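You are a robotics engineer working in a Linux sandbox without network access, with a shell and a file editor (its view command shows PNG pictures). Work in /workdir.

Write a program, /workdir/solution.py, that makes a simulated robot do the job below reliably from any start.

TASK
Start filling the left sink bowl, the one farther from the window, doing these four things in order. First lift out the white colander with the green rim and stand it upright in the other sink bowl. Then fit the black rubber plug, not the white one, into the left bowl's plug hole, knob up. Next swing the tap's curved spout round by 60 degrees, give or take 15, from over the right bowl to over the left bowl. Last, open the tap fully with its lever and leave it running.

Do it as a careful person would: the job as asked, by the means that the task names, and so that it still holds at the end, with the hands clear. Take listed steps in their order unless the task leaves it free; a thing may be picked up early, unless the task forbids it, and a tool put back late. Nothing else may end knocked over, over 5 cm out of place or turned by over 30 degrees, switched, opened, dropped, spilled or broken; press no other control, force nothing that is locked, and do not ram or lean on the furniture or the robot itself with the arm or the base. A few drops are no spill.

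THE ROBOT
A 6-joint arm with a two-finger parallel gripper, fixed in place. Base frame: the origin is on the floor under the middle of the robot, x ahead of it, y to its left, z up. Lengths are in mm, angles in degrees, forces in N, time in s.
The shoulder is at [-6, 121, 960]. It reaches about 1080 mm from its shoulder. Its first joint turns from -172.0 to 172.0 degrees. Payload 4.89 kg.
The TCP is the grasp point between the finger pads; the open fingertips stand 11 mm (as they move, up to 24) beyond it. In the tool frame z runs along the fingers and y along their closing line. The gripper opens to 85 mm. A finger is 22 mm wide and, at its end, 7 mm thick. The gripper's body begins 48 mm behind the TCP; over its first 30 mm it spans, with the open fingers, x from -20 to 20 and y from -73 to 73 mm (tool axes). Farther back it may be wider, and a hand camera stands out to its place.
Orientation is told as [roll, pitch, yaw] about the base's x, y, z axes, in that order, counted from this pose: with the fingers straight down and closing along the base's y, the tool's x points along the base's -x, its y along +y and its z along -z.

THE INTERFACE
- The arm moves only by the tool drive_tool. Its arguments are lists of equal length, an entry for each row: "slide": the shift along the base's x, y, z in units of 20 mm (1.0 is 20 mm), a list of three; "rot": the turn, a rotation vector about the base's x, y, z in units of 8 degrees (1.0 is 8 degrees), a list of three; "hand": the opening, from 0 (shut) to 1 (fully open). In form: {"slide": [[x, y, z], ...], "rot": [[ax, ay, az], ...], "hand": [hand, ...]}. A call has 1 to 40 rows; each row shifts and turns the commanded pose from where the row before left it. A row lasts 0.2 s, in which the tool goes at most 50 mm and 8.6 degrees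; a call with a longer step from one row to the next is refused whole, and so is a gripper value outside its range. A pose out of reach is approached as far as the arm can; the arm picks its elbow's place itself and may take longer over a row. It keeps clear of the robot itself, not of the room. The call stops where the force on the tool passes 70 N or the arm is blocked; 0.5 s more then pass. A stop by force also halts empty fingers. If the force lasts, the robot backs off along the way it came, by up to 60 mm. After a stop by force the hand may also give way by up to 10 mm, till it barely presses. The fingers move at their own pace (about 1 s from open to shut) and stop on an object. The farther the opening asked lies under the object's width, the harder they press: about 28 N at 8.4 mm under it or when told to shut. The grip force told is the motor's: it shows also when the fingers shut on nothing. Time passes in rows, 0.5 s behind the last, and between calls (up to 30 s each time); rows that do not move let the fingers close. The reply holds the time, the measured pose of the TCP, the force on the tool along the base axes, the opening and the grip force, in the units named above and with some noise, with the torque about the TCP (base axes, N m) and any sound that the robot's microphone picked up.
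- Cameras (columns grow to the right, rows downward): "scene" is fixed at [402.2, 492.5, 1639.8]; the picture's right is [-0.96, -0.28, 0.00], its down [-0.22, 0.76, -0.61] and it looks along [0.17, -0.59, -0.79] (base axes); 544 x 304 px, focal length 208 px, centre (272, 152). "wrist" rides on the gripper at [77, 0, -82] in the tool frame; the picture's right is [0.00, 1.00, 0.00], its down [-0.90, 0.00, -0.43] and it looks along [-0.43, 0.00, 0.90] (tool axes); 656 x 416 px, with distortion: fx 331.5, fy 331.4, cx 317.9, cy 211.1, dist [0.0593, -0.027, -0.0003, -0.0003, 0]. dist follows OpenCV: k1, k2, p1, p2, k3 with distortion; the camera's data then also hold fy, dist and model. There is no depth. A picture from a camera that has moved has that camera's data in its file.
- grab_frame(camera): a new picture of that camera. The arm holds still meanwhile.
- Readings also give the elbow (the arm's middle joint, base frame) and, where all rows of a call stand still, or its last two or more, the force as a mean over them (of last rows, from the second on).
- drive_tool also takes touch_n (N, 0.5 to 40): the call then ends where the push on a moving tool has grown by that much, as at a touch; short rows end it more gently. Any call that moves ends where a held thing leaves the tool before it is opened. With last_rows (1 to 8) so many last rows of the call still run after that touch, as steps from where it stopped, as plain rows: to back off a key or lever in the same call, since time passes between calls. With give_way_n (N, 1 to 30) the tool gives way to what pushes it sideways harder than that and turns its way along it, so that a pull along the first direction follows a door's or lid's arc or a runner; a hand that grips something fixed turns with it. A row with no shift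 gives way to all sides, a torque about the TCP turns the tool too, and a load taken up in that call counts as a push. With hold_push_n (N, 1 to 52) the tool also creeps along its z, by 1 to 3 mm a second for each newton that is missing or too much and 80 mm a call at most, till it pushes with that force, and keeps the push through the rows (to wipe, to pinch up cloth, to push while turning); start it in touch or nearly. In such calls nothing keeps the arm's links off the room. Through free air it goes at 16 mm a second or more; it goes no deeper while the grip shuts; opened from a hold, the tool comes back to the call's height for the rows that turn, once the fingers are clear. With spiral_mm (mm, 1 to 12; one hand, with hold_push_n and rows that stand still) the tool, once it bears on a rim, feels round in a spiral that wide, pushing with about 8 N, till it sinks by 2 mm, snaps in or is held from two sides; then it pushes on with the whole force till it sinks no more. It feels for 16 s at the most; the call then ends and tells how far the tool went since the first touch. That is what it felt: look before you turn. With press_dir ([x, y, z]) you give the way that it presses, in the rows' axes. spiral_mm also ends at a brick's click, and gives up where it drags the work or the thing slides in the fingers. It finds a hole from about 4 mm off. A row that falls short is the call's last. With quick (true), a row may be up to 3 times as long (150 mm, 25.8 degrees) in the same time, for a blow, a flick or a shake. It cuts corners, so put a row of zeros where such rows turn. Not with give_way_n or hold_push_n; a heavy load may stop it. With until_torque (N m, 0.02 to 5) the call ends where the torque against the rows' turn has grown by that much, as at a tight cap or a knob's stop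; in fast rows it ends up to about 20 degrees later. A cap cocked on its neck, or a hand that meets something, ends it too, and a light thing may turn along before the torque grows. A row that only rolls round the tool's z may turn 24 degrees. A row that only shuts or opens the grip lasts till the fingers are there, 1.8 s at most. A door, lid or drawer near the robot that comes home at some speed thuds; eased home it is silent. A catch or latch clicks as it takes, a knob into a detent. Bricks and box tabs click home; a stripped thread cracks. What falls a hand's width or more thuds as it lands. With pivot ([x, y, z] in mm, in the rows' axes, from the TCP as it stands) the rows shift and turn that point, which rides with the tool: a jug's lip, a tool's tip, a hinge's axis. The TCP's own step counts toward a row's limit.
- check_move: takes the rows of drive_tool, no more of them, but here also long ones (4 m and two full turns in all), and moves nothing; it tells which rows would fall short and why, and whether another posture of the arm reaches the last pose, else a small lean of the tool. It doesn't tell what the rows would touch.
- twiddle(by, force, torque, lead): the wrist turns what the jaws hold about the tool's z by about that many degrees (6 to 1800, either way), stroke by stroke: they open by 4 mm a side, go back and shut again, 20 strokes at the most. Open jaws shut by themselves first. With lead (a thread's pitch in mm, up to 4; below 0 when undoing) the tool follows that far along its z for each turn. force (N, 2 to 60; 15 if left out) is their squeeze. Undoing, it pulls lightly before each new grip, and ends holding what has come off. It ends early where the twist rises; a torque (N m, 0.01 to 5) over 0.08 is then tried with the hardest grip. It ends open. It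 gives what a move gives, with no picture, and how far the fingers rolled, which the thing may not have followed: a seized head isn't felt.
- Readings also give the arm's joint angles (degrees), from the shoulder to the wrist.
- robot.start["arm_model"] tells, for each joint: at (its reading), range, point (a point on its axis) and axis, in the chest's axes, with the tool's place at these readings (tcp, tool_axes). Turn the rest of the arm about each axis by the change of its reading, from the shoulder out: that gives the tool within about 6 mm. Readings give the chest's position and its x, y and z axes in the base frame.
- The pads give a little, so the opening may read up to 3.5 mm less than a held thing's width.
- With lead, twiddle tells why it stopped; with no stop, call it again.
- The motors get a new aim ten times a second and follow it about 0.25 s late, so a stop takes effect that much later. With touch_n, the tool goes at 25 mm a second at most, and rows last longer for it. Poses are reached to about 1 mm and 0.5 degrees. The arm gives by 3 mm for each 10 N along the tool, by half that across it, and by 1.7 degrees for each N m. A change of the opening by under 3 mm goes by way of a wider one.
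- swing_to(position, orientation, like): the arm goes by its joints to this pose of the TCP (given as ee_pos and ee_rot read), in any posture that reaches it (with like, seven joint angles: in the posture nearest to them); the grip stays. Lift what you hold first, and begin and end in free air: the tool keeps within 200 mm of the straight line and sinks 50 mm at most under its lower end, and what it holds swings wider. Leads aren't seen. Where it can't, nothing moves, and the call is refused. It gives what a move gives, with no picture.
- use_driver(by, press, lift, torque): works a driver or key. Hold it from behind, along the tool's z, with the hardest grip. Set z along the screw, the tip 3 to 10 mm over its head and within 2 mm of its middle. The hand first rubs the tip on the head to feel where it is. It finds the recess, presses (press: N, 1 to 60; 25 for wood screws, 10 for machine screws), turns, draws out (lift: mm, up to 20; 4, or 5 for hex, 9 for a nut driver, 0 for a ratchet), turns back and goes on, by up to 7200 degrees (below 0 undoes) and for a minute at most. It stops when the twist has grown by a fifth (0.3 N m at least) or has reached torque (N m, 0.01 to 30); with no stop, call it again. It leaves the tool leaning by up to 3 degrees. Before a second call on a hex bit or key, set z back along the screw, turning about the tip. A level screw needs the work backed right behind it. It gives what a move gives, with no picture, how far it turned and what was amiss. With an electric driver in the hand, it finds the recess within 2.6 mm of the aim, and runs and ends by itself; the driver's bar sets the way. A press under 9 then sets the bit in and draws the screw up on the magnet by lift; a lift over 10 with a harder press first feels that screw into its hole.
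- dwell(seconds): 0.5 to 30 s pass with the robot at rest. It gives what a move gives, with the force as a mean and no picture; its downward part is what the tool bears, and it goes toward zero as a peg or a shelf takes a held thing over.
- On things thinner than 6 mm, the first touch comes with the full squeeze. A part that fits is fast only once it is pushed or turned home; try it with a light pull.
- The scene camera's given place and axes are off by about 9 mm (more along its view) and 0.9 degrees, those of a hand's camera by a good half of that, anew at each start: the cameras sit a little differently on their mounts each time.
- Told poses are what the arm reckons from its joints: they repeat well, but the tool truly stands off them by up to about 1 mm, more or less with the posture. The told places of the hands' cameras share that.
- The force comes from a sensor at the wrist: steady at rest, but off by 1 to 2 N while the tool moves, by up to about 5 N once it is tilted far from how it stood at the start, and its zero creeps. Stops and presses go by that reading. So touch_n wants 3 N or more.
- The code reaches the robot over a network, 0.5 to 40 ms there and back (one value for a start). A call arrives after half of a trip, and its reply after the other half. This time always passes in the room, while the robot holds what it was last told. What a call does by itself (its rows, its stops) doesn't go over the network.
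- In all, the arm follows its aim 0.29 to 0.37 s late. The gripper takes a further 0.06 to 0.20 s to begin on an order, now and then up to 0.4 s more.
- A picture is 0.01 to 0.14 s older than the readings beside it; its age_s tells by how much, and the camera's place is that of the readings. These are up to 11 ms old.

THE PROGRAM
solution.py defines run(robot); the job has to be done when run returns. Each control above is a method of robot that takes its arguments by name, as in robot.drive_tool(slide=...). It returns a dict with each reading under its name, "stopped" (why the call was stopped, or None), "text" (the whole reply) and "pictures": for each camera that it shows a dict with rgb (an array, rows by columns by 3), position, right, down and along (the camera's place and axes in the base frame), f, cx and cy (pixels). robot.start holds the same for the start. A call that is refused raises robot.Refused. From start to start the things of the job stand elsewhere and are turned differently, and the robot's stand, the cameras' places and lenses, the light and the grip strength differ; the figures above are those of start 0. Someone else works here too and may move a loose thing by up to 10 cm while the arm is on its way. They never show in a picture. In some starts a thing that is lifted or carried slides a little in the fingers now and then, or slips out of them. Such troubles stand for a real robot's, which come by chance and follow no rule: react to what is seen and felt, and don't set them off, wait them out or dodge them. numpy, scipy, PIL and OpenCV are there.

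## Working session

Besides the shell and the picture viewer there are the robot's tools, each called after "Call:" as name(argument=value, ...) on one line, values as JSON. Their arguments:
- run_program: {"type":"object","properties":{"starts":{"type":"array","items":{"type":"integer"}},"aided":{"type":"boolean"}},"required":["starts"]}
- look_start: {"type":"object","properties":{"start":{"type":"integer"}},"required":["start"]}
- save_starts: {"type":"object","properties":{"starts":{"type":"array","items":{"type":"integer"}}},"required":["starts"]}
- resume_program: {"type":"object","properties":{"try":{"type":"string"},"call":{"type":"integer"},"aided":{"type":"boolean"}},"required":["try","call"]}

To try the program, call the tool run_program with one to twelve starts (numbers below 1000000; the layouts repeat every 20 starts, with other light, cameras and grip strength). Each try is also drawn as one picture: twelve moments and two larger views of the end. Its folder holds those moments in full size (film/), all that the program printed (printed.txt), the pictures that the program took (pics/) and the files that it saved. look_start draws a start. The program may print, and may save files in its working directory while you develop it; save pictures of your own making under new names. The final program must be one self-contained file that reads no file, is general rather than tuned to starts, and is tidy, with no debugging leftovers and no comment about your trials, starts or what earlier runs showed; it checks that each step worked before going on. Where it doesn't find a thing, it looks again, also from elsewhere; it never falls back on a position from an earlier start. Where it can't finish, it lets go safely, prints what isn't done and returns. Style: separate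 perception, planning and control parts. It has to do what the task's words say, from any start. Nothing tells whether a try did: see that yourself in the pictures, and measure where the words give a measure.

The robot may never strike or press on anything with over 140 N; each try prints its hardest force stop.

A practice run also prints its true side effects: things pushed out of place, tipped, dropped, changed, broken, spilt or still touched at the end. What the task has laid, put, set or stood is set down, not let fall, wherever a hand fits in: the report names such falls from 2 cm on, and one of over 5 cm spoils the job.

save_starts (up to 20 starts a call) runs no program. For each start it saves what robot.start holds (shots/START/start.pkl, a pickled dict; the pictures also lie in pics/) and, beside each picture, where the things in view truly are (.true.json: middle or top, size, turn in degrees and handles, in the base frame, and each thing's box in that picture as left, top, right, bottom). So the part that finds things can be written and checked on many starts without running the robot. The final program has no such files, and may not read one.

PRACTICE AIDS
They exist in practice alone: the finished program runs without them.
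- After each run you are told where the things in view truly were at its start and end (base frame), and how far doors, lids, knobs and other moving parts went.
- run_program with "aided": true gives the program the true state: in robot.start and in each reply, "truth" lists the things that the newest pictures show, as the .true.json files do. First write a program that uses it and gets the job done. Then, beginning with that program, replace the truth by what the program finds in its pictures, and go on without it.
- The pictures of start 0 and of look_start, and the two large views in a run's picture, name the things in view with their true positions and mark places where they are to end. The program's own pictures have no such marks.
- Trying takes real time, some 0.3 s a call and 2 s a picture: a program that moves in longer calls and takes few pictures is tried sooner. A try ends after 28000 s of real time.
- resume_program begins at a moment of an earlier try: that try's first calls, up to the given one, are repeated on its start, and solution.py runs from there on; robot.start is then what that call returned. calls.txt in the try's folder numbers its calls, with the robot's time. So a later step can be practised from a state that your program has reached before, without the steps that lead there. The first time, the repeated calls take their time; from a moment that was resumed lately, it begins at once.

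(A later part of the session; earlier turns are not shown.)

```bash
cd /workdir && ls . src dev runs && wc -l src/*.py && cat src/1_model.py src/2a_camera.py
```

```text
.:
dev
pics
runs
shots
solution.py
src
start0

dev:
S.py
_all.py
a.png
b.png
base.py
build.py
cal0.py
col0.py
kin.py
m3.npy
m_scene0.png
m_scene1.png
m_wrist0.png
m_wrist1.png
mont.py
ortho0.py
reach.py
sheet.py
t_col.py
t_hand.py
t_old.py
t_sink.py
tap0.py
tap1.py
tr.py
vis.py
wrap.py

runs:
002_start5
003_start0
004_start0

src:
1_model.py
2a_camera.py
2b_sink.py
2c_things.py
3_planning.py
4_control.py
  149 src/1_model.py
   99 src/2a_camera.py
  138 src/2b_sink.py
  219 src/2c_things.py
  213 src/3_planning.py
  417 src/4_control.py
 1235 total
"""Start filling the left sink bowl: move the colander, fit the plug, swing the spout, open the tap.

Lengths are in mm, angles in degrees, forces in N. Once the sink has been found, all work is done
in the sink frame: origin on the floor under the spout's axis, x toward the wall, y to the left.
"""
from dataclasses import dataclass

import cv2
import numpy as np
from scipy.ndimage import gaussian_filter1d, map_coordinates
from scipy.optimize import least_squares, minimize
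from scipy.spatial.transform import Rotation

# ======================================================================================
# Geometry, and the shapes of the things
# ======================================================================================

UP = np.array([0.0, 0.0, 1.0])
FINGERS_DOWN = np.diag([-1.0, 1.0, -1.0])

COUNTER_Z, COUNTER_FRONT, WALL_X = 900.0, -609.0, 135.0
SINK_FRONT, SINK_LEFT = -444.0, 328.0
BOWL_FLOOR_Z, BOWL_CORNER = 755.0, 78.0
DRAIN = np.array([-154.0, 157.0, 749.0])

RIM_RADIUS, RIM_HEIGHT, FOOT_RADIUS, WALL_SLOPE = 76.5, 82.0, 45.0, 12.0
PLUG_RADIUS, PLUG_EDGE_HEIGHT, KNOB_HEIGHT, KNOB_WIDTH = 33.5, 3.0, 21.5, 20.5

SPOUT_RADIUS, SPOUT_SWING = 12.0, 59.0
SPOUT_CURVE = np.array([(4, 1026), (17, 1067), (32, 1097), (53, 1122), (81, 1136), (106, 1139),
                        (126, 1133), (145, 1122), (161, 1109), (170, 1094), (173, 1078),
                        (174, 1062)], float)
LEVER_PIVOT = np.array([-23.6, -7.0, 989.0])
LEVER_AXIS = np.array([-0.953, -0.115, -0.280])
LEVER_WIRES = np.array([[(-32.9, -24.0, 996.8), (-18.5, -93.9, 977.7)],
                        [(-16.3, -23.5, 1001.7), (-2.4, -92.2, 981.1)]])
LEVER_TRAVEL = 28.0


def unit(vectors):
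    return vectors / np.maximum(np.linalg.norm(vectors, axis=-1, keepdims=True), 1e-9)


def turn(axis, angle):
    """Rotation matrix about an axis."""
    return Rotation.from_rotvec(unit(np.asarray(axis, float)) * angle, degrees=True).as_matrix()


def level(azimuth):
    """Horizontal unit vector(s) toward an azimuth."""
    a = np.radians(azimuth)
    return np.stack([np.cos(a), np.sin(a), np.zeros_like(a)], -1)


def azimuth_of(vector):
    return np.degrees(np.arctan2(vector[..., 1], vector[..., 0]))


def tool_axes(heading, tilt=0.0, roll=0.0):
    """Fingers pointing down, raised by `tilt` toward `heading` and rolled about themselves."""
    return turn(UP, heading) @ turn([0, -1, 0], tilt) @ turn(UP, roll) @ FINGERS_DOWN


class Pose:
    """A rigid placement: a position and a matrix whose columns are the axes."""

    def __init__(self, position=(0, 0, 0), axes=np.eye(3)):
        self.position, self.axes = np.array(position, float), np.array(axes, float)

    def __matmul__(self, other):
        return Pose(self.apply(other.position), self.axes @ other.axes)

    def apply(self, points):
        return np.asarray(points) @ self.axes.T + self.position

    def inverse(self):
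        return Pose(-self.position @ self.axes, self.axes.T)

    def shifted(self, offset):
        return Pose(self.position + offset, self.axes)

    def at_height(self, z):
        return Pose([*self.position[:2], z], self.axes)

    def backed(self, distance):
        """This pose drawn back along its own z."""
        return self.shifted(-distance * self.axes[:, 2])

    @property
    def tilt(self):
        """Angle of its z from the vertical."""
        return np.degrees(np.arccos(np.clip(self.axes[2, 2], -1, 1)))

    def levelled(self):
        """This pose turned the shortest way till its z points up."""
        return Pose(self.position, turn(np.cross(self.axes[:, 2], UP), self.tilt) @ self.axes)

    def step_to(self, other):
        """Shift and rotation vector that lead to another pose."""
        return (other.position - self.position,
                Rotation.from_matrix(other.axes @ self.axes.T).as_rotvec(degrees=True))

    def line_to(self, other, stride, turn_stride=8.0):
        """Evenly spaced poses on the straight way to another one, which is the last."""
        shift, spin = self.step_to(other)
        angle = np.linalg.norm(spin)
        count = int(np.ceil(max(np.linalg.norm(shift) / stride, angle / turn_stride, 1)))
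        return [Pose(self.position + shift * k / count, turn(spin, angle * k / count) @ self.axes)
                for k in range(1, count + 1)]


@dataclass
class Bowl:
    """A sink bowl's mouth: a rectangle with round corners."""
    centre: tuple
    half: tuple

    def inset(self, points):
        """How far points lie inside the mouth, seen from above."""
        q = np.abs(np.asarray(points)[..., :2] - self.centre) - self.half + BOWL_CORNER
        return BOWL_CORNER - np.linalg.norm(np.maximum(q, 0), axis=-1) - np.minimum(q.max(-1), 0)

    def outline(self):
        """Points round the mouth and their outward normals."""
        straight = np.append(np.subtract(self.half, BOWL_CORNER), 0)
        points, normals = [], []
        for side in range(0, 360, 90):
            start, end = (np.sign(level(side + d)) * straight for d in (-45.0, 45.0))
            along = np.linspace(start, end, int(np.linalg.norm(end - start) / 12))
            spokes = level(side + np.r_[np.zeros(len(along)), np.arange(9.0, 90, 9)])
            points.append(np.vstack([along, [end] * 9]) + BOWL_CORNER * spokes)
            normals.append(spokes)
        return np.vstack(points) + [*self.centre, COUNTER_Z], np.vstack(normals)


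LEFT_BOWL = Bowl((-187.0, 155.0), (197.0, 142.0))
RIGHT_BOWL = Bowl((-187.0, -152.0), (198.0, 131.0))


def spout_line(azimuth):
    """Middle line of the spout when it points toward an azimuth, ending at the nozzle."""
    return np.outer(SPOUT_CURVE[:, 0], level(azimuth)) + np.outer(SPOUT_CURVE[:, 1], UP)


def on_lever(points, angle):
    """Where points of the shut lever are once it is lifted by an angle."""
    return (points - LEVER_PIVOT) @ turn(LEVER_AXIS, angle).T + LEVER_PIVOT


# ======================================================================================
# Perception
# ======================================================================================

class View:
    """A picture with its camera, placed in a given frame and corrected for its mounting error.

    `opening` is the gap between the fingers for a picture from the hand, and None otherwise.
    """

    def __init__(self, picture, opening, frame=Pose(), mount=Pose()):
        self.picture, self.opening = picture, opening
        self.rgb = np.asarray(picture["rgb"], np.float32)
        self.shade = np.log(self.rgb.mean(-1) + 10)
        self.focal = np.array([picture["f"], picture.get("fy", picture["f"])], float)
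        self.middle = np.array([picture["cx"], picture["cy"]], float)
        self.distortion = np.array(picture.get("dist", np.zeros(5)), float)
        axes = np.column_stack([picture["right"], picture["down"], picture["along"]])
        self.told = frame.inverse() @ Pose(picture["position"], Rotation.from_matrix(axes).as_matrix())
        self.pose = self.told @ mount

    def placed(self, frame, mount):
        return View(self.picture, self.opening, frame, mount)

    def project(self, points):
        """Pixels of points; those behind the camera land far outside the picture."""
        q = self.pose.inverse().apply(points)
        x, y = (q[..., i] / np.maximum(q[..., 2], 1.0) for i in (0, 1))
        k1, k2, p1, p2, k3 = self.distortion
        r2 = np.minimum(x * x + y * y, 2.0)
        gain = 1 + r2 * (k1 + r2 * (k2 + r2 * k3))
        bent = np.stack([x * gain + 2 * p1 * x * y + p2 * (r2 + 2 * x * x),
                         y * gain + 2 * p2 * x * y + p1 * (r2 + 2 * y * y)], -1)
        ahead = (q[..., 2] > 1.0) & (x * x + y * y < 9.0)
        return np.where(ahead[..., None], bent * self.focal + self.middle, -1e4)

    def rays(self, pixels):
        flat = ((np.asarray(pixels, float) - self.middle) / self.focal).reshape(-1, 1, 2)
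        flat = cv2.undistortPoints(flat, np.eye(3), self.distortion).reshape(-1, 2)
        return unit(np.column_stack([flat, np.ones(len(flat))])) @ self.pose.axes.T

    def on_plane(self, pixels, point, normal=UP):
        """Where the rays through pixels meet a plane."""
        rays = self.rays(pixels)
        reach = (point - self.pose.position) @ normal / (rays @ normal)
        return self.pose.position + rays * reach[:, None]

    def shows(self, pixels):
        """Whether pixels lie inside the picture and clear of the fingers."""
        height, width = self.shade.shape
        inside = ((pixels > 1) & (pixels < (width - 2, height - 2))).all(-1)
        if self.opening is None:
            return inside
        x, y = np.moveaxis((pixels - self.middle) / self.focal, -1, 0)
        return inside & ((y < 0.03 + self.opening / 1200) | (np.abs(x) < (self.opening - 20) / 250))

    def top_down(self, grid, image=None):
        """An image (the log brightness if none is given) laid on a grid, and where that is seen."""
        pixels = self.project(grid.points).astype(np.float32)
        laid = cv2.remap(self.shade if image is None else image, pixels[..., 0], pixels[..., 1],
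                         cv2.INTER_LINEAR, borderMode=cv2.BORDER_REPLICATE)
        return laid, self.shows(pixels)


class Grid:
    """A level lattice of points; rows run along x and columns along y."""

    def __init__(self, low, high, z, pitch):
        self.low, self.z, self.pitch = np.array(low[:2], float), z, pitch
        x, y = np.meshgrid(*(np.arange(low[i], high[i], pitch) for i in (0, 1)), indexing="ij")
        self.points = np.stack([x, y, np.full(x.shape, z)], -1)

    def cells(self, points):
        return (points[..., :2] - self.low) / self.pitch

    def point(self, cell):
        return np.append(self.low + np.asarray(cell) * self.pitch, self.z)


def blur(image, sigma):
    return cv2.GaussianBlur(image, (0, 0), sigma)


def sample(image, cells):
    """Values of an image at fractional (row, column) places."""
    return map_coordinates(image, np.moveaxis(cells, -1, 0), order=1, mode="nearest")


def peak(scores):
    """Place, to a fraction of a cell, and value of the highest score."""
    cell = np.array(np.unravel_index(np.argmax(scores), scores.shape))
    place, top = cell.astype(float), scores[tuple(cell)]
    for axis, step in enumerate(np.eye(scores.ndim, dtype=int)):
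        if 0 < cell[axis] < scores.shape[axis] - 1:
            before, after = scores[tuple(cell - step)], scores[tuple(cell + step)]
            place[axis] += 0.5 * (after - before) / max(2 * top - before - after, 1e-9)
    return place, float(top)
```

```bash
cd /workdir && cat src/2b_sink.py src/2c_things.py
```

```text
# ---- The sink ----

def edge_maps(view, grid):
    """Top-down edges: the direction of rising brightness, and that direction with its angle doubled."""
    image, seen = view.top_down(grid)
    gx, gy = np.gradient(blur(image, 1.2))
    size = np.sqrt(gx * gx + gy * gy + 0.03 ** 2)
    gx, gy = gx / size, gy / size
    seen = cv2.erode(seen.astype(np.uint8), np.ones((5, 5), np.uint8))
    return (np.dstack([gx, gy, gx * gx - gy * gy, 2 * gx * gy]) * seen[..., None]).astype(np.float32)


def sink_outline():
    """Points on the edges of sink and counter, their normals, and whether that side is the brighter."""
    parts = [(*bowl.outline(), False) for bowl in (LEFT_BOWL, RIGHT_BOWL)]
    for start, end, bright in (((SINK_FRONT, -350), (SINK_FRONT, SINK_LEFT), 180.0),
                               ((SINK_FRONT, SINK_LEFT), (SINK_FRONT + 85, SINK_LEFT), 90.0),
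                               ((COUNTER_FRONT, -350), (COUNTER_FRONT, SINK_LEFT), 0.0)):
        count = int(np.linalg.norm(np.subtract(end, start)) / 10)
        parts.append((np.linspace([*start, COUNTER_Z], [*end, COUNTER_Z], count),
                      np.tile(level(bright), (count, 1)), True))
    return (np.vstack([p[0] for p in parts]), np.vstack([p[1] for p in parts]),
            np.concatenate([np.full(len(p[0]), p[2]) for p in parts]))


SINK_OUTLINE = sink_outline()


def expected_edges(pose):
    """The sink's edge points at a pose, with the weights that match them against edge maps."""
    points, normals, signed = SINK_OUTLINE
    nx, ny, _ = (normals @ pose.axes.T).T
    weights = np.column_stack([nx * signed, ny * signed, (nx * nx - ny * ny) * ~signed, 2 * nx * ny * ~signed])
    return pose.apply(points), weights / len(points)


def search_sink(views, colander):
    """Rough pose of the sink that faces the robot and has the colander in its left bowl, or None."""
    half = 95
    grid = Grid(colander - 1200, colander + 1200, COUNTER_Z, 8.0)
    origins = grid.points[half:-half, half:-half]
    maps = sum(edge_maps(view, grid) for view in views)
    maps /= np.maximum(np.linalg.norm(maps[..., :2], axis=-1, keepdims=True), 1)
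    best, best_score = None, 0.4
    for yaw in np.arange(0, 360, 2.0):
        axes = turn(UP, yaw)
        possible = (origins @ axes[:, 0] > -COUNTER_FRONT) & (LEFT_BOWL.inset((colander - origins) @ axes) > 40)
        if not possible.any():
            continue
        points, weights = expected_edges(Pose(axes=axes))
        template = np.zeros((2 * half + 1, 2 * half + 1, 4), np.float32)
        np.add.at(template, tuple(np.rint(points[:, :2] / grid.pitch + half).astype(int).T), weights)
        cell, score = peak(cv2.matchTemplate(maps, template, cv2.TM_CCORR) * possible)
        DBG.append((yaw, score))  #DEV
        if score > best_score:
            best, best_score = Pose(grid.point(cell + half), axes).at_height(0), score
    return best


def refine_sink(views, pitches):
    """Correction to the frame that the views are given in, and how well the sink's edges then fit."""
    def pose_of(x):
        return Pose([x[0], x[1], 0], turn(UP, x[2] / 6))

    def misfit(x, grid, maps):
        points, weights = expected_edges(pose_of(x))
        return -sum(sample(maps[..., k], grid.cells(points)) @ weights[:, k] for k in range(4))

    x, fit = np.zeros(3), None
    for pitch in pitches:
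        grid = Grid((-700, -450), (100, 450), COUNTER_Z, pitch)
        maps = sum(edge_maps(view, grid) for view in views)
        maps /= np.maximum(sum(view.shows(view.project(grid.points)) for view in views), 1)[..., None]
        simplex = x + 2 * pitch * np.vstack([np.zeros(3), np.eye(3)])
        fit = minimize(misfit, x, (grid, maps), "Nelder-Mead", options={"initial_simplex": simplex, "xatol": 0.05})
        x = fit.x
    return pose_of(x), -fit.fun


# ---- The hand camera's mounting ----

def counter_texture(view, grid):
    """The counter's fine speckle seen from above, and where there is any."""
    image, seen = view.top_down(grid)
    if seen.any():
        seen &= blur(image, 2) > np.median(image[seen]) - 0.7
    return blur(image, 1) - blur(image, 5), seen


def match_texture(first, second, grid, reach, half=15):
    """Pairs of points at which two top-down textures show the same patch."""
    usable = cv2.erode((first[1] & second[1]).astype(np.uint8), np.ones((2 * half + 7,) * 2, np.uint8))
    wide = half + reach
    pairs = []
    for row in range(wide, usable.shape[0] - wide, 14):
        for col in range(wide, usable.shape[1] - wide, 18):
            if not usable[row, col]:
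                continue
            patch = first[0][row - half:row + half + 1, col - half:col + half + 1]
            window = second[0][row - wide:row + wide + 1, col - wide:col + wide + 1]
            cell, score = peak(cv2.matchTemplate(window, patch, cv2.TM_CCOEFF_NORMED))
            if score > 0.6 and np.abs(cell - reach).max() < reach - 1:
                pairs.append([grid.point((row, col)), grid.point(cell - reach + (row, col))])
    return np.reshape(pairs, (-1, 2, 3))


def calibrate_mount(views):
    """The hand camera's offset from its told place that makes all views of the counter agree, or None."""
    def mount_of(x):
        return Pose(x[:3], turn(x[3:], np.linalg.norm(x[3:])))

    def gaps(x, matches):
        for view in views:
            view.pose = view.told @ mount_of(x)
        return np.vstack([a.on_plane(at_a, COUNTER_Z * UP) - b.on_plane(at_b, COUNTER_Z * UP)
                          for a, at_a, b, at_b in matches])[:, :2]

    def residuals(x, matches):
        return np.append(gaps(x, matches), 0.5 * x / (6, 6, 6, 0.6, 0.6, 0.6))

    x, agreeing = np.zeros(6), 0
    for reach in (36, 6):
        grid = Grid((COUNTER_FRONT + 8 - reach, -150), (SINK_FRONT - 8 + reach, 500), COUNTER_Z, 1.0)
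        textures = [counter_texture(view, grid) for view in views]
        matches = []
        for i, j in zip(*np.triu_indices(len(views), 1)):
            pairs = match_texture(textures[i], textures[j], grid, reach)
            if len(pairs) >= 5:
                matches.append((views[i], views[i].project(pairs[:, 0]), views[j], views[j].project(pairs[:, 1])))
        if len(matches) < 4:
            return None
        for loss, scale in (("soft_l1", 0.5), ("cauchy", 0.4)):
            x = least_squares(residuals, x, loss=loss, f_scale=scale, args=(matches,)).x
        agreeing = np.sum(np.linalg.norm(gaps(x, matches), axis=1) < 0.8)
        print('mount', x.round(2), agreeing, [len(m[1]) for m in matches], np.median(np.abs(gaps(x, matches))).round(2))  #DEV
    return mount_of(x) if agreeing >= 60 else None


# ---- Round things: their pose has the circle's middle as origin and z toward the upper side ----

SPOKES = level(np.arange(0, 360, 3.0))


def circle_misses(pose, radius, eye, rays):
    """By how much rays from a point pass a circle, with a sign for the side."""
    offsets = pose.apply(radius * SPOKES) - eye
    nearest = np.argmax(rays @ unit(offsets).T, axis=1)
    tangents = np.cross(UP, SPOKES[nearest]) @ pose.axes.T
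    across = np.sum(offsets[nearest] * unit(np.cross(rays, tangents)), axis=1)
    direct = np.linalg.norm(np.cross(rays, offsets[nearest]), axis=1)
    return np.sign(across) * np.maximum(np.abs(across), direct - 0.03 * radius)


def fit_circle(sightings, radius, guess, leeway, width):
    """Fit a circle to (view, pixels) pairs; gives its pose and the share of pixels within `width` of it.

    `leeway` is how far it may be expected off the guess: along its x, y, z and about its x, y.
    """
    bundles = [(view.pose.position, view.rays(pixels)) for view, pixels in sightings]

    def pose_of(x):
        return guess @ Pose(x[:3], turn([x[3], x[4], 0], np.hypot(x[3], x[4])))

    def misses(x):
        pose = pose_of(x)
        return np.concatenate([circle_misses(pose, radius, *bundle) for bundle in bundles]) / width

    def residuals(x):
        miss = misses(x)
        return np.append(np.sign(miss) * np.sqrt(np.log1p(miss * miss)), x / leeway)

    x = least_squares(residuals, np.zeros(5), x_scale=leeway, max_nfev=40).x
    return pose_of(x), np.mean(np.abs(misses(x)) < 1)


def ring_kernel(grid, radius, width):
    """Weights that average over a ring, and the ring's outward directions."""
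    half = int((radius + 3 * width) / grid.pitch)
    offsets = np.moveaxis(np.mgrid[-half:half + 1, -half:half + 1], 0, -1) * grid.pitch
    weights = np.exp(-0.5 * ((np.linalg.norm(offsets, axis=-1) - radius) / width) ** 2)
    return weights / weights.sum(), unit(offsets)


def ring_mean(image, grid, radius, width):
    return cv2.filter2D(image.astype(np.float32), -1, ring_kernel(grid, radius, width)[0])


# ---- The colander ----

def greenness(view):
    """How strongly each pixel has the rim's blue-green, with the colour cast taken out."""
    red, green, blue = np.moveaxis(np.log(blur(view.rgb, 0.6) + 15), -1, 0)
    green, blue = (c - red - np.clip(np.median(c - red), -0.1, 0.3) for c in (green, blue))
    return np.minimum(np.minimum(green, 2 * blue), 4 * green - 3 * blue).astype(np.float32)


def spot_colander(views):
    """Rough middle of a green ring that stands level at a bowl's depth, or None."""
    grid = Grid((-1300, -1300), (1300, 1300), BOWL_FLOOR_Z + RIM_HEIGHT, 4.0)
    best, best_score = None, 0.2
    for view in views:
        green, seen = view.top_down(grid, greenness(view))
        green = np.clip(green / 0.2, 0, 1) * seen
        beside = ring_mean(green, grid, RIM_RADIUS - 28, 6) + ring_mean(green, grid, RIM_RADIUS + 28, 6)
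        cell, score = peak(ring_mean(green, grid, RIM_RADIUS, 3) - beside)
        DBG.append(('col', score))  #DEV
        if score > best_score:
            best, best_score = grid.point(cell), score
    return best


def rim_pixels(view):
    """Some hundred pixels of the green rim, or None."""
    green = greenness(view)
    mask = (green > max(0.16, 0.45 * np.percentile(green, 99.9))).astype(np.uint8)
    count, labels, stats, _ = cv2.connectedComponentsWithStats(cv2.dilate(mask, np.ones((5, 5), np.uint8)))
    spans = np.append(0, np.hypot(stats[1:, 2], stats[1:, 3]))
    pixels = np.argwhere(mask & (spans > max(50, 0.4 * spans.max()))[labels])[:, ::-1]
    return pixels[np.linspace(0, len(pixels) - 1, 400).astype(int)] if len(pixels) > 150 else None


def rim_guesses(view, pixels):
    """Poses, tipped every way, at about the distance that the rim's size in the picture tells."""
    rays = view.rays(pixels)
    a, b = np.unravel_index(np.argmin(rays @ rays.T), (len(rays),) * 2)
    centre = view.pose.position + unit(rays[a] + rays[b]) * 2 * RIM_RADIUS / np.linalg.norm(rays[a] - rays[b])
    return [Pose(centre)] + [Pose(centre, turn(level(float(way)), 60)) for way in range(0, 360, 60)]


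def fit_rim(views, guess=None, leeway=(40, 40, 40, 30, 30)):
    """Pose of the colander's rim in these views, or None."""
    sightings = [(view, rim_pixels(view)) for view in views]
    if any(pixels is None for _, pixels in sightings):
        return None
    best, best_share = None, 0.75
    for start in [guess] if guess else rim_guesses(*sightings[0]):
        pose, share = fit_circle(sightings, RIM_RADIUS, start, np.array(leeway, float), 5.0)
        print('  rim', pose.position.round(1), round(pose.tilt, 1), round(share, 2))  #DEV
        if share > best_share:
            best, best_share = pose, share
        if share > 0.97:
            break
    return best


# ---- The plug and its hole ----

def spot_plug(view, low, high, floor_z, darker):
    """Rough pose of a disc of the plug's size, `darker` (in log brightness) than its ground, or None."""
    grid = Grid(np.subtract(low, 50), np.add(high, 50), floor_z + PLUG_EDGE_HEIGHT, 2.0)
    image, seen = view.top_down(grid)
    edges = edge_maps(view, grid)
    weights, outward = ring_kernel(grid, PLUG_RADIUS + 0.5, 1.5)
    roundness = sum(cv2.filter2D(edges[..., k], -1, weights * outward[..., k]) for k in (0, 1))
    contrast = ring_mean(image, grid, PLUG_RADIUS + 9, 2) - ring_mean(image, grid, PLUG_RADIUS - 8, 2)
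    cell, score = peak(roundness * (contrast > darker))
    print('  spot plug', grid.point(cell).round(1), round(score, 2), sample(contrast, cell[None]).round(2))  #DEV
    return Pose(grid.point(cell)) if score > 0.55 else None


def plug_edge_pixels(view, pose, reach):
    """Pixels near a supposed edge of the plug at which its black gives way to the ground."""
    radii = PLUG_RADIUS + np.arange(-reach - 2, reach + 2, 0.25)
    pixels = view.project(pose.apply(SPOKES[:, None] * radii[:, None]))
    profiles = sample(blur(view.shade, 1.0), pixels[..., ::-1])
    slopes = gaussian_filter1d(profiles, 2, axis=1, order=1)
    rubber = np.median(profiles[:, :8])
    from_black = np.exp(-np.maximum(profiles[:, :-16] - rubber - 0.15, 0) / 0.2)
    strength = slopes[:, 8:-8] * from_black
    found = [peak(row) for row in strength]
    edge = view.project(pose.apply(SPOKES * np.array([radii[8] + 0.25 * place for place, _ in found])))
    return edge[view.shows(edge) & (strength.max(1) > 0.008)]


def fit_plug(views, guess, leeway, reach=6.0):
    """Pose of the plug's edge in these views, or None."""
    pose, share = guess, 0
    for window in (reach, 4.0, 2.5):
        sightings = [(view, plug_edge_pixels(view, pose, window)) for view in views]
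        if min(len(pixels) for _, pixels in sightings) < 30:
            return None
        pose, share = fit_circle(sightings, PLUG_RADIUS, guess, np.array(leeway, float), 0.4 * window)
    print('  plug', pose.position.round(1), round(pose.tilt, 1), round(share, 2), [len(p) for _, p in sightings])  #DEV
    return pose if share > 0.55 else None


def find_drain(view):
    """Middle of the left plug hole, known by its strainer's nine holes, or None."""
    grid, half = Grid(DRAIN - 50, DRAIN + 50, DRAIN[2], 0.5), 54
    template = np.ones((2 * half + 1,) * 2, np.float32)
    for hole in np.vstack([20 * level(np.arange(0, 360, 45.0)), np.zeros(3)]):
        cv2.circle(template, np.rint(half + hole[:2] / grid.pitch).astype(int).tolist(), 8, 0, -1)
    image, _ = view.top_down(grid)
    cell, score = peak(cv2.matchTemplate(image - blur(image, 14), blur(template, 1.5), cv2.TM_CCOEFF_NORMED))
    print('  drain', grid.point(cell + half).round(1), round(score, 2))  #DEV
    return grid.point(cell + half) if score > 0.45 else None


# ---- The tap ----

def resampled(line, count):
    along = np.append(0, np.cumsum(np.linalg.norm(np.diff(line, axis=0), axis=1)))
    return np.column_stack([np.interp(np.linspace(0, along[-1], count), along, c) for c in line.T])


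def tube_sides(view, line):
    """Points along a tube's middle line, and the directions across it as the camera sees it."""
    points = resampled(line, 60)
    return points, unit(np.cross(np.gradient(points, axis=0), points - view.pose.position))


def best_angle(views, angles, tubes_at, radius):
    """The angle at which the outlines of `tubes_at(angle)` lie best on edges, and how well they do."""
    scores = np.zeros(len(angles))
    for view in views:
        gradients = [np.gradient(channel) for channel in np.moveaxis(blur(np.log(view.rgb + 15), 0.8), -1, 0)]
        for index, angle in enumerate(angles):
            fits = []
            for line in tubes_at(angle):
                points, across = tube_sides(view, line)
                for side in (-radius, radius):
                    pixels = view.project(points + side * across)
                    du, dv = unit(np.gradient(pixels, axis=0)).T
                    slopes = np.array([[sample(g, pixels[:, ::-1]) for g in pair] for pair in gradients])
                    over = np.sum((slopes[:, 0] * du - slopes[:, 1] * dv) ** 2, axis=0)
                    along = np.sum((slopes[:, 0] * dv + slopes[:, 1] * du) ** 2, axis=0)
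                    fits.append((over - along) / (over + along + 0.15 ** 2) * view.shows(pixels))
            scores[index] += np.mean(fits) / len(views)
    place, score = peak(scores)
    angle = np.interp(place[0], np.arange(len(angles)), angles)
    print('  angle', round(angle, 1), round(score, 2), 'next', scores[np.abs(angles - angle) > 5].max().round(2))  #DEV
    return angle, score


def spout_azimuth(views):
    """Which way the spout points, or None."""
    angle, score = best_angle(views, np.arange(110, 250, 0.5), lambda a: [spout_line(a)[3:]], SPOUT_RADIUS)
    return angle if score > 0.2 else None


def lever_angle(views):
    """How far the lever is lifted, or None."""
    angle, score = best_angle(views, np.arange(-6, 36, 0.5), lambda a: on_lever(LEVER_WIRES, a), 2.8)
    return angle if score > 0.2 else None


def water_runs(view, azimuth):
    """Whether a bright streak falls from the nozzle."""
    nozzle = spout_line(azimuth)[-1]
    points, across = tube_sides(view, np.array([nozzle - 25 * UP, nozzle - 190 * UP]))
    pixels = view.project(points[:, None] + across[:, None] * np.arange(-24.0, 25)[:, None])
    rows = sample(view.shade, pixels[..., ::-1])[view.shows(pixels).all(1)]
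    ridge = rows[:, 12:-12] - np.maximum(rows[:, :-24], rows[:, 24:])
    if len(rows): print('  water', len(rows), np.median(ridge, axis=0).max().round(2))  #DEV
    return len(rows) > 10 and np.median(ridge, axis=0).max() > 0.15
```

```bash
cd /workdir && cat src/3_planning.py dev/build.py dev/wrap.py
```

```text
# ======================================================================================
# Planning
# ======================================================================================

TRAVEL_Z = 1010.0
FINGERTIP = 23.5
RIM_OPENING, KNOB_OPENING, SPOUT_OPENING = 40.0, 42.0, 66.0

COUNTER_LOOKS = [Pose((-420, 20, 1115), tool_axes(0, 12)), Pose((-510, 170, 1070), tool_axes(0, 5, 60)),
                 Pose((-550, 210, 1020), tool_axes(0, 20)), Pose((-490, 220, 1100), tool_axes(0, -6)),
                 Pose((-490, 130, 1070), tool_axes(0, 10, -75))]
SPARE_COUNTER_LOOKS = [Pose((-500, 260, 1030), tool_axes(0, 5, -70)), Pose((-520, 300, 1040), tool_axes(0, 0)),
                       Pose((-500, 340, 1030), tool_axes(0, 5, 70))]
SPOUT_LOOKS = [Pose((-310, 70, 1165), tool_axes(-5, 52)), Pose((-310, -90, 1165), tool_axes(12, 52))]
SPARE_SPOUT_LOOKS = [Pose((-340, 0, 1120), tool_axes(0, 60)), Pose((-290, -170, 1180), tool_axes(30, 48))]
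LEVER_LOOKS = [Pose((-100, -100, 1045), tool_axes(10, 50)), Pose((-130, -110, 1110), tool_axes(15, 42))]
WATER_LOOKS = [Pose((-340, -70, 1110), tool_axes(20, 35)), Pose((-400, 40, 1100), tool_axes(0, 40))]

HAND_BALLS = np.array([(0, -53, -63, 22), (0, 53, -63, 22), (0, 0, -110, 42), (0, 0, -150, 42),
                       (0, 0, -195, 45), (0, 0, -250, 58), (-45, 0, -95, 27), (82, 0, -93, 27)], float)
KEEP_OUT = [((-350, -650, 0), (60, -290, 975)),    # dish rack
            ((-190, -650, 0), (30, -320, 1100)),   # plates in it
            ((-360, 297, 0), (-30, 650, 930)),     # things lying beside the sink
            ((-60, 300, 0), (140, 900, 1120)),     # things standing at the wall
            ((60, -70, 0), (140, 140, 1050)),      # wall basket
            ((-50, -100, 0), (25, 25, 1015))]      # tap body and lever


class Kinematics:
    """The arm's joints, from the model that the robot gives."""

    def __init__(self, start):
        model = start["arm_model"]
        chest = Pose(start["chest position"], np.transpose(start["chest axes"]))
        real = np.linalg.norm(model["axis"], axis=1) > 0.5
        self.axes = unit(np.array(model["axis"])[real]) @ chest.axes.T
        self.points = chest.apply(np.array(model["point"])[real])
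        self.angles, self.limits = np.array(model["at"])[real], np.array(model["range"])[real]
        self.tool = chest @ Pose(model["tcp"], Rotation.from_matrix(np.transpose(model["tool_axes"])).as_matrix())

    def forward(self, angles):
        """The tool's pose, and each joint's axis and a point on it."""
        turns = Rotation.from_rotvec(self.axes * (angles - self.angles)[:, None], degrees=True).as_matrix()
        link, axes, points = Pose(), [], []
        for axis, point, matrix in zip(self.axes, self.points, turns):
            axes.append(link.axes @ axis)
            points.append(link.apply(point))
            link = link @ Pose(point - matrix @ point, matrix)
        return link @ self.tool, np.array(axes), np.array(points)

    def joint_places(self, pose):
        """Where the joints are with the tool at a pose, or None if that is not within easy reach."""
        bearing = azimuth_of(pose.position - self.points[0]) - 12
        roll = (bearing - azimuth_of(-pose.axes[:, 0]) + 180) % 360 - 180
        angles = np.array([bearing, 20, 80, 100, 90, roll])
        margin = np.array([5, 5, 16, 5, 5, 8])
        for _ in range(30):
            tool, axes, points = self.forward(angles)
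            shift, spin = tool.step_to(pose)
            error = np.append(shift / 300, np.radians(spin))
            if np.abs(error).max() < 2e-3:
                return points if 25 < angles[4] < 155 else None
            jacobian = np.vstack([np.cross(axes, tool.position - points).T / 300, axes.T])
            step = np.degrees(jacobian.T @ np.linalg.solve(jacobian @ jacobian.T + 1e-3 * np.eye(6), error))
            angles = np.clip(angles + step * min(1, 25 / np.abs(step).max()),
                             self.limits[:, 0] + margin, self.limits[:, 1] - margin)
        return None


def room_distance(points, spout):
    """About how far points are from the counter, the bowls, the tap and what stands round them."""
    x, z = points[:, 0], points[:, 2]
    above = z - COUNTER_Z - 5
    inset = np.maximum(LEFT_BOWL.inset(points), RIGHT_BOWL.inset(points)) - 6 + 0.14 * np.minimum(above, 0)
    beside = np.maximum(inset, COUNTER_FRONT - x)
    distances = [np.where(beside > 0, np.hypot(beside, np.maximum(above, 0)), np.maximum(above, beside)),
                 z - BOWL_FLOOR_Z, WALL_X - x]
    for low, high in KEEP_OUT:
        distances.append(np.linalg.norm(points - np.clip(points, low, high), axis=1))
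    distances.append(np.linalg.norm(points[:, None] - spout_line(spout), axis=-1).min(1) - SPOUT_RADIUS - 3)
    return np.min(distances, axis=0)


class Planner:
    """Chooses tool poses that the arm reaches and that keep it off the room."""

    def __init__(self, kinematics, frame, spout):
        self.kinematics, self.frame, self.spout = kinematics, frame, spout
        self.base = frame.inverse().apply(kinematics.points[0])

    def bearing(self, point):
        return azimuth_of(point - self.base)

    def clearance(self, pose, opening=RIM_OPENING):
        """Least gap between the room and the arm behind its fingertips; negative if out of reach."""
        knuckles = [(0, side * (opening / 2 + out), z, size)
                    for side in (-1, 1) for out, z, size in ((5, -10, 11), (14, -35, 16))]
        balls = np.vstack([HAND_BALLS, knuckles])
        gap = np.min(room_distance(pose.apply(balls[:, :3]), self.spout) - balls[:, 3])
        if gap < 0:
            return gap
        joints = self.kinematics.joint_places(self.frame @ pose)
        if joints is None:
            return -100.0
        elbow, *wrist = self.frame.inverse().apply(joints[2:])
        links = np.vstack([np.linspace(elbow, wrist[0], 6), wrist])
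        return min(gap, np.min(room_distance(links, self.spout)) - 65)

    def choose(self, options, enough=18.0):
        """The best of (cost, result, poses to pass); a mm of clearance short of `enough` costs 1."""
        best, best_total = None, np.inf
        for cost, result, poses in sorted(options, key=lambda option: option[0]):
            if cost >= best_total:
                break
            gap = enough
            for pose in poses:
                gap = min(gap, self.clearance(pose))
                if gap < 2:
                    break
            if gap >= 2 and cost + enough - gap < best_total:
                best, best_total = result, cost + enough - gap
        print('  chosen', round(best_total, 1))  #DEV
        return best

    def look_at(self, point, height, roll=0.0):
        """A pose with the TCP at a height from which the hand camera sees a point, or None."""
        options = []
        for tilt in (0, 10, 20, 30):
            axes = tool_axes(self.bearing(point), tilt, roll)
            for off_axis in (8, 14, 20):
                sight = axes @ turn([0, -1, 0], off_axis) @ UP
                camera = axes @ (77, 0, -82)
                pose = Pose(point + sight * (height + camera[2] - point[2]) / sight[2] - camera, axes)
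                options.append((0.2 * tilt + 0.3 * abs(off_axis - 14), pose, [pose, over(pose)]))
        return self.choose(options, enough=30.0)

    def rim_grasp(self, rim, now):
        """A pinch on the colander's wall, one finger inside and one outside, or None."""
        options = []
        for spoke in np.arange(0, 360, 10.0):
            point = (RIM_RADIUS - 1) * level(spoke) - UP
            off_front = abs(azimuth_of(-rim.axes @ level(spoke)))
            for roll in (-90, 90):
                for pitch in (0, -15, 15, -30, 30):
                    grasp = rim @ Pose(point, tool_axes(spoke + 180, WALL_SLOPE, roll) @ turn([0, 1, 0], pitch))
                    cost = 0.05 * off_front + 0.2 * abs(pitch) + 0.02 * np.linalg.norm(now.step_to(grasp)[1])
                    options.append((cost, grasp, [grasp, grasp.backed(55), over(grasp.backed(55)), over(grasp)]))
        return self.choose(options)

    def colander_stand(self, held, now):
        """The tool pose that stands the held colander upright in the right bowl, or None."""
        upright = (now @ held).levelled().axes
        options = []
        for forward in (0, -20, -40, 20):
            centre = np.array([*RIGHT_BOWL.centre, BOWL_FLOOR_Z + RIM_HEIGHT]) + (forward - 10, 0, 0)
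            for spin in range(-180, 180, 10):
                pose = Pose(centre, turn(UP, spin) @ upright) @ held.inverse()
                options.append((0.03 * abs(spin) + 0.05 * abs(forward), pose, [pose, over(pose), pose.backed(55)]))
        return self.choose(options)

    def knob_grasp(self, plug, drain):
        """A pinch on the plug's knob, leaning enough that the arm reaches the hole with it, or None."""
        options = []
        for tilt in (10, 15, 20, 25, 30, 35):
            there = knob_pinch(Pose(drain + PLUG_EDGE_HEIGHT * UP), self.bearing(drain), tilt)
            if min(self.clearance(there), self.clearance(there.at_height(TRAVEL_Z))) < 5:
                continue
            for aside in range(-150, 151, 15):
                grasp = knob_pinch(plug, self.bearing(plug.position) + aside, tilt)
                options.append((0.3 * tilt + 0.05 * abs(aside), grasp, [grasp, over(grasp)]))
        return self.choose(options)

    def plug_seat(self, held, now, drain):
        """The tool pose that lays the held plug level into the hole, or None."""
        flat = (now @ held).levelled().axes
        options = []
        for spin in range(-180, 180, 5):
            pose = Pose(drain + PLUG_EDGE_HEIGHT * UP, turn(UP, spin) @ flat) @ held.inverse()
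            aside = (azimuth_of(-pose.axes[:, 0]) - self.bearing(drain) + 180) % 360 - 180
            options.append((0.05 * abs(aside) + 0.02 * abs(spin), pose, [pose, pose.at_height(now.position[2])]))
        return self.choose(options)


def over(pose):
    """The pose raised, if need be, to where the hand passes freely over the sink."""
    return pose.at_height(max(pose.position[2], TRAVEL_Z))


def knob_pinch(plug, heading, tilt):
    """Tool pose with the knob between the fingertips and their lower corners just off the disc."""
    axes = plug.axes @ plug.levelled().axes.T @ tool_axes(heading, tilt)
    past_knob = (KNOB_HEIGHT - 11 - 11 * np.sin(np.radians(tilt))) / np.cos(np.radians(tilt))
    return Pose(plug.apply((KNOB_HEIGHT - PLUG_EDGE_HEIGHT) * UP), axes).backed(FINGERTIP - past_knob)


def colander_hang(pose, held):
    """How far the held colander reaches below the TCP."""
    body = np.vstack([RIM_RADIUS * SPOKES, (FOOT_RADIUS + 10) * SPOKES - RIM_HEIGHT * UP])
    return pose.position[2] - (pose @ held).apply(body)[:, 2].min()


def spout_grasp(azimuth):
    """Tool pose round the spout's outer bend, pointing in toward the tap."""
    return Pose(163 * level(azimuth) + 1107 * UP, tool_axes(azimuth - 180, 55)).backed(4)


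def under_lever(angle, gap=0.0):
    """Tool pose with the shut fingers' upper side under the lever's end."""
    axes = tool_axes(7, 52)
    wire = on_lever(LEVER_WIRES[0, 0] + 0.83 * (LEVER_WIRES[0, 1] - LEVER_WIRES[0, 0]), angle)
    return Pose(wire + axes @ (15 + gap, 0, -10), axes)


import glob,sys
def source(dev=True):
    t=''.join(open(f).read() for f in sorted(glob.glob('/workdir/src/*.py')))
    if not dev: t=''.join(l for l in t.splitlines(True) if '#DEV' not in l)
    return t
if __name__=='__main__':
    if sys.argv[1:]==['final']: open('/workdir/solution.py','w').write(source(False))
    else: open('/workdir/solution.py','w').write(source()+'\nDBG=[]\n'+''.join(open(f).read() for f in sys.argv[1:]))


import pickle, traceback, time
_run = run
class _Spy:
    def __init__(s, r):
        s.r = r; s.start = r.start; s.Refused = r.Refused; s.pics = []; s.last = r.start; s.n = 0
    def job(s): return [d for d in DBG if isinstance(d, Job)][-1]
    def tr(s, r):
        f = s.job().arm.frame.inverse(); out = []
        for t in r.get('truth') or []:
            if t['name'] in ('colander', 'sink plug'):
                out.append('%s %s t%s' % (t['name'][-4:], f.apply(t['centre']).round().astype(int).tolist(), t.get('tilt')))
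        return ' '.join(out[:2])
    def drive_tool(s, **k):
        r = s.last = s.r.drive_tool(**k); a = s.job().arm
        p = a.frame.inverse().apply(r['ee_pos'])
        extra = [l for l in r['text'].split('\n') if not l.startswith(('t:', 'ee_', 'contact', 'ft_', 'grip', 'finger', 'joint', 'elbow', 'chest', 'mean'))]
        print('    > t%.0f n%d' % (r['t'], len(k['hand'])), {a: b for a, b in k.items() if a not in ('slide', 'rot', 'hand')} or '', p.round(1).tolist(), 'F', r['contact_force'], 'w', r['grip_width'], 'el', r['joint angles'][3], s.tr(r), ' | '.join(extra)[:150])
        return r
    def grab_frame(s, camera):
        r = s.r.grab_frame(camera=camera); a = s.job().arm
        p = dict(r['pictures'][camera]); p['png'] = cv2.imencode('.png', p.pop('rgb'))[1]
        p.update(cam=camera, width=a.width, frame=(a.frame.position, a.frame.axes), mount=(a.mount.position, a.mount.axes), tool=(a.pose.position, a.pose.axes), truth=r.get('truth'), by=[f.name for f in traceback.extract_stack()][-6:-2])
        print('    # pic', len(s.pics), p['by'][-2:], s.tr(r)); s.pics.append(p)
        return r
    def __getattr__(s, n): return getattr(s.r, n)
def run(robot):
    np.set_printoptions(suppress=True)
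    spy = _Spy(robot); t = time.process_time()
    try: _run(spy)
    finally: pickle.dump(spy.pics, open('pics.pkl', 'wb')); print('cpu', round(time.process_time() - t))
```

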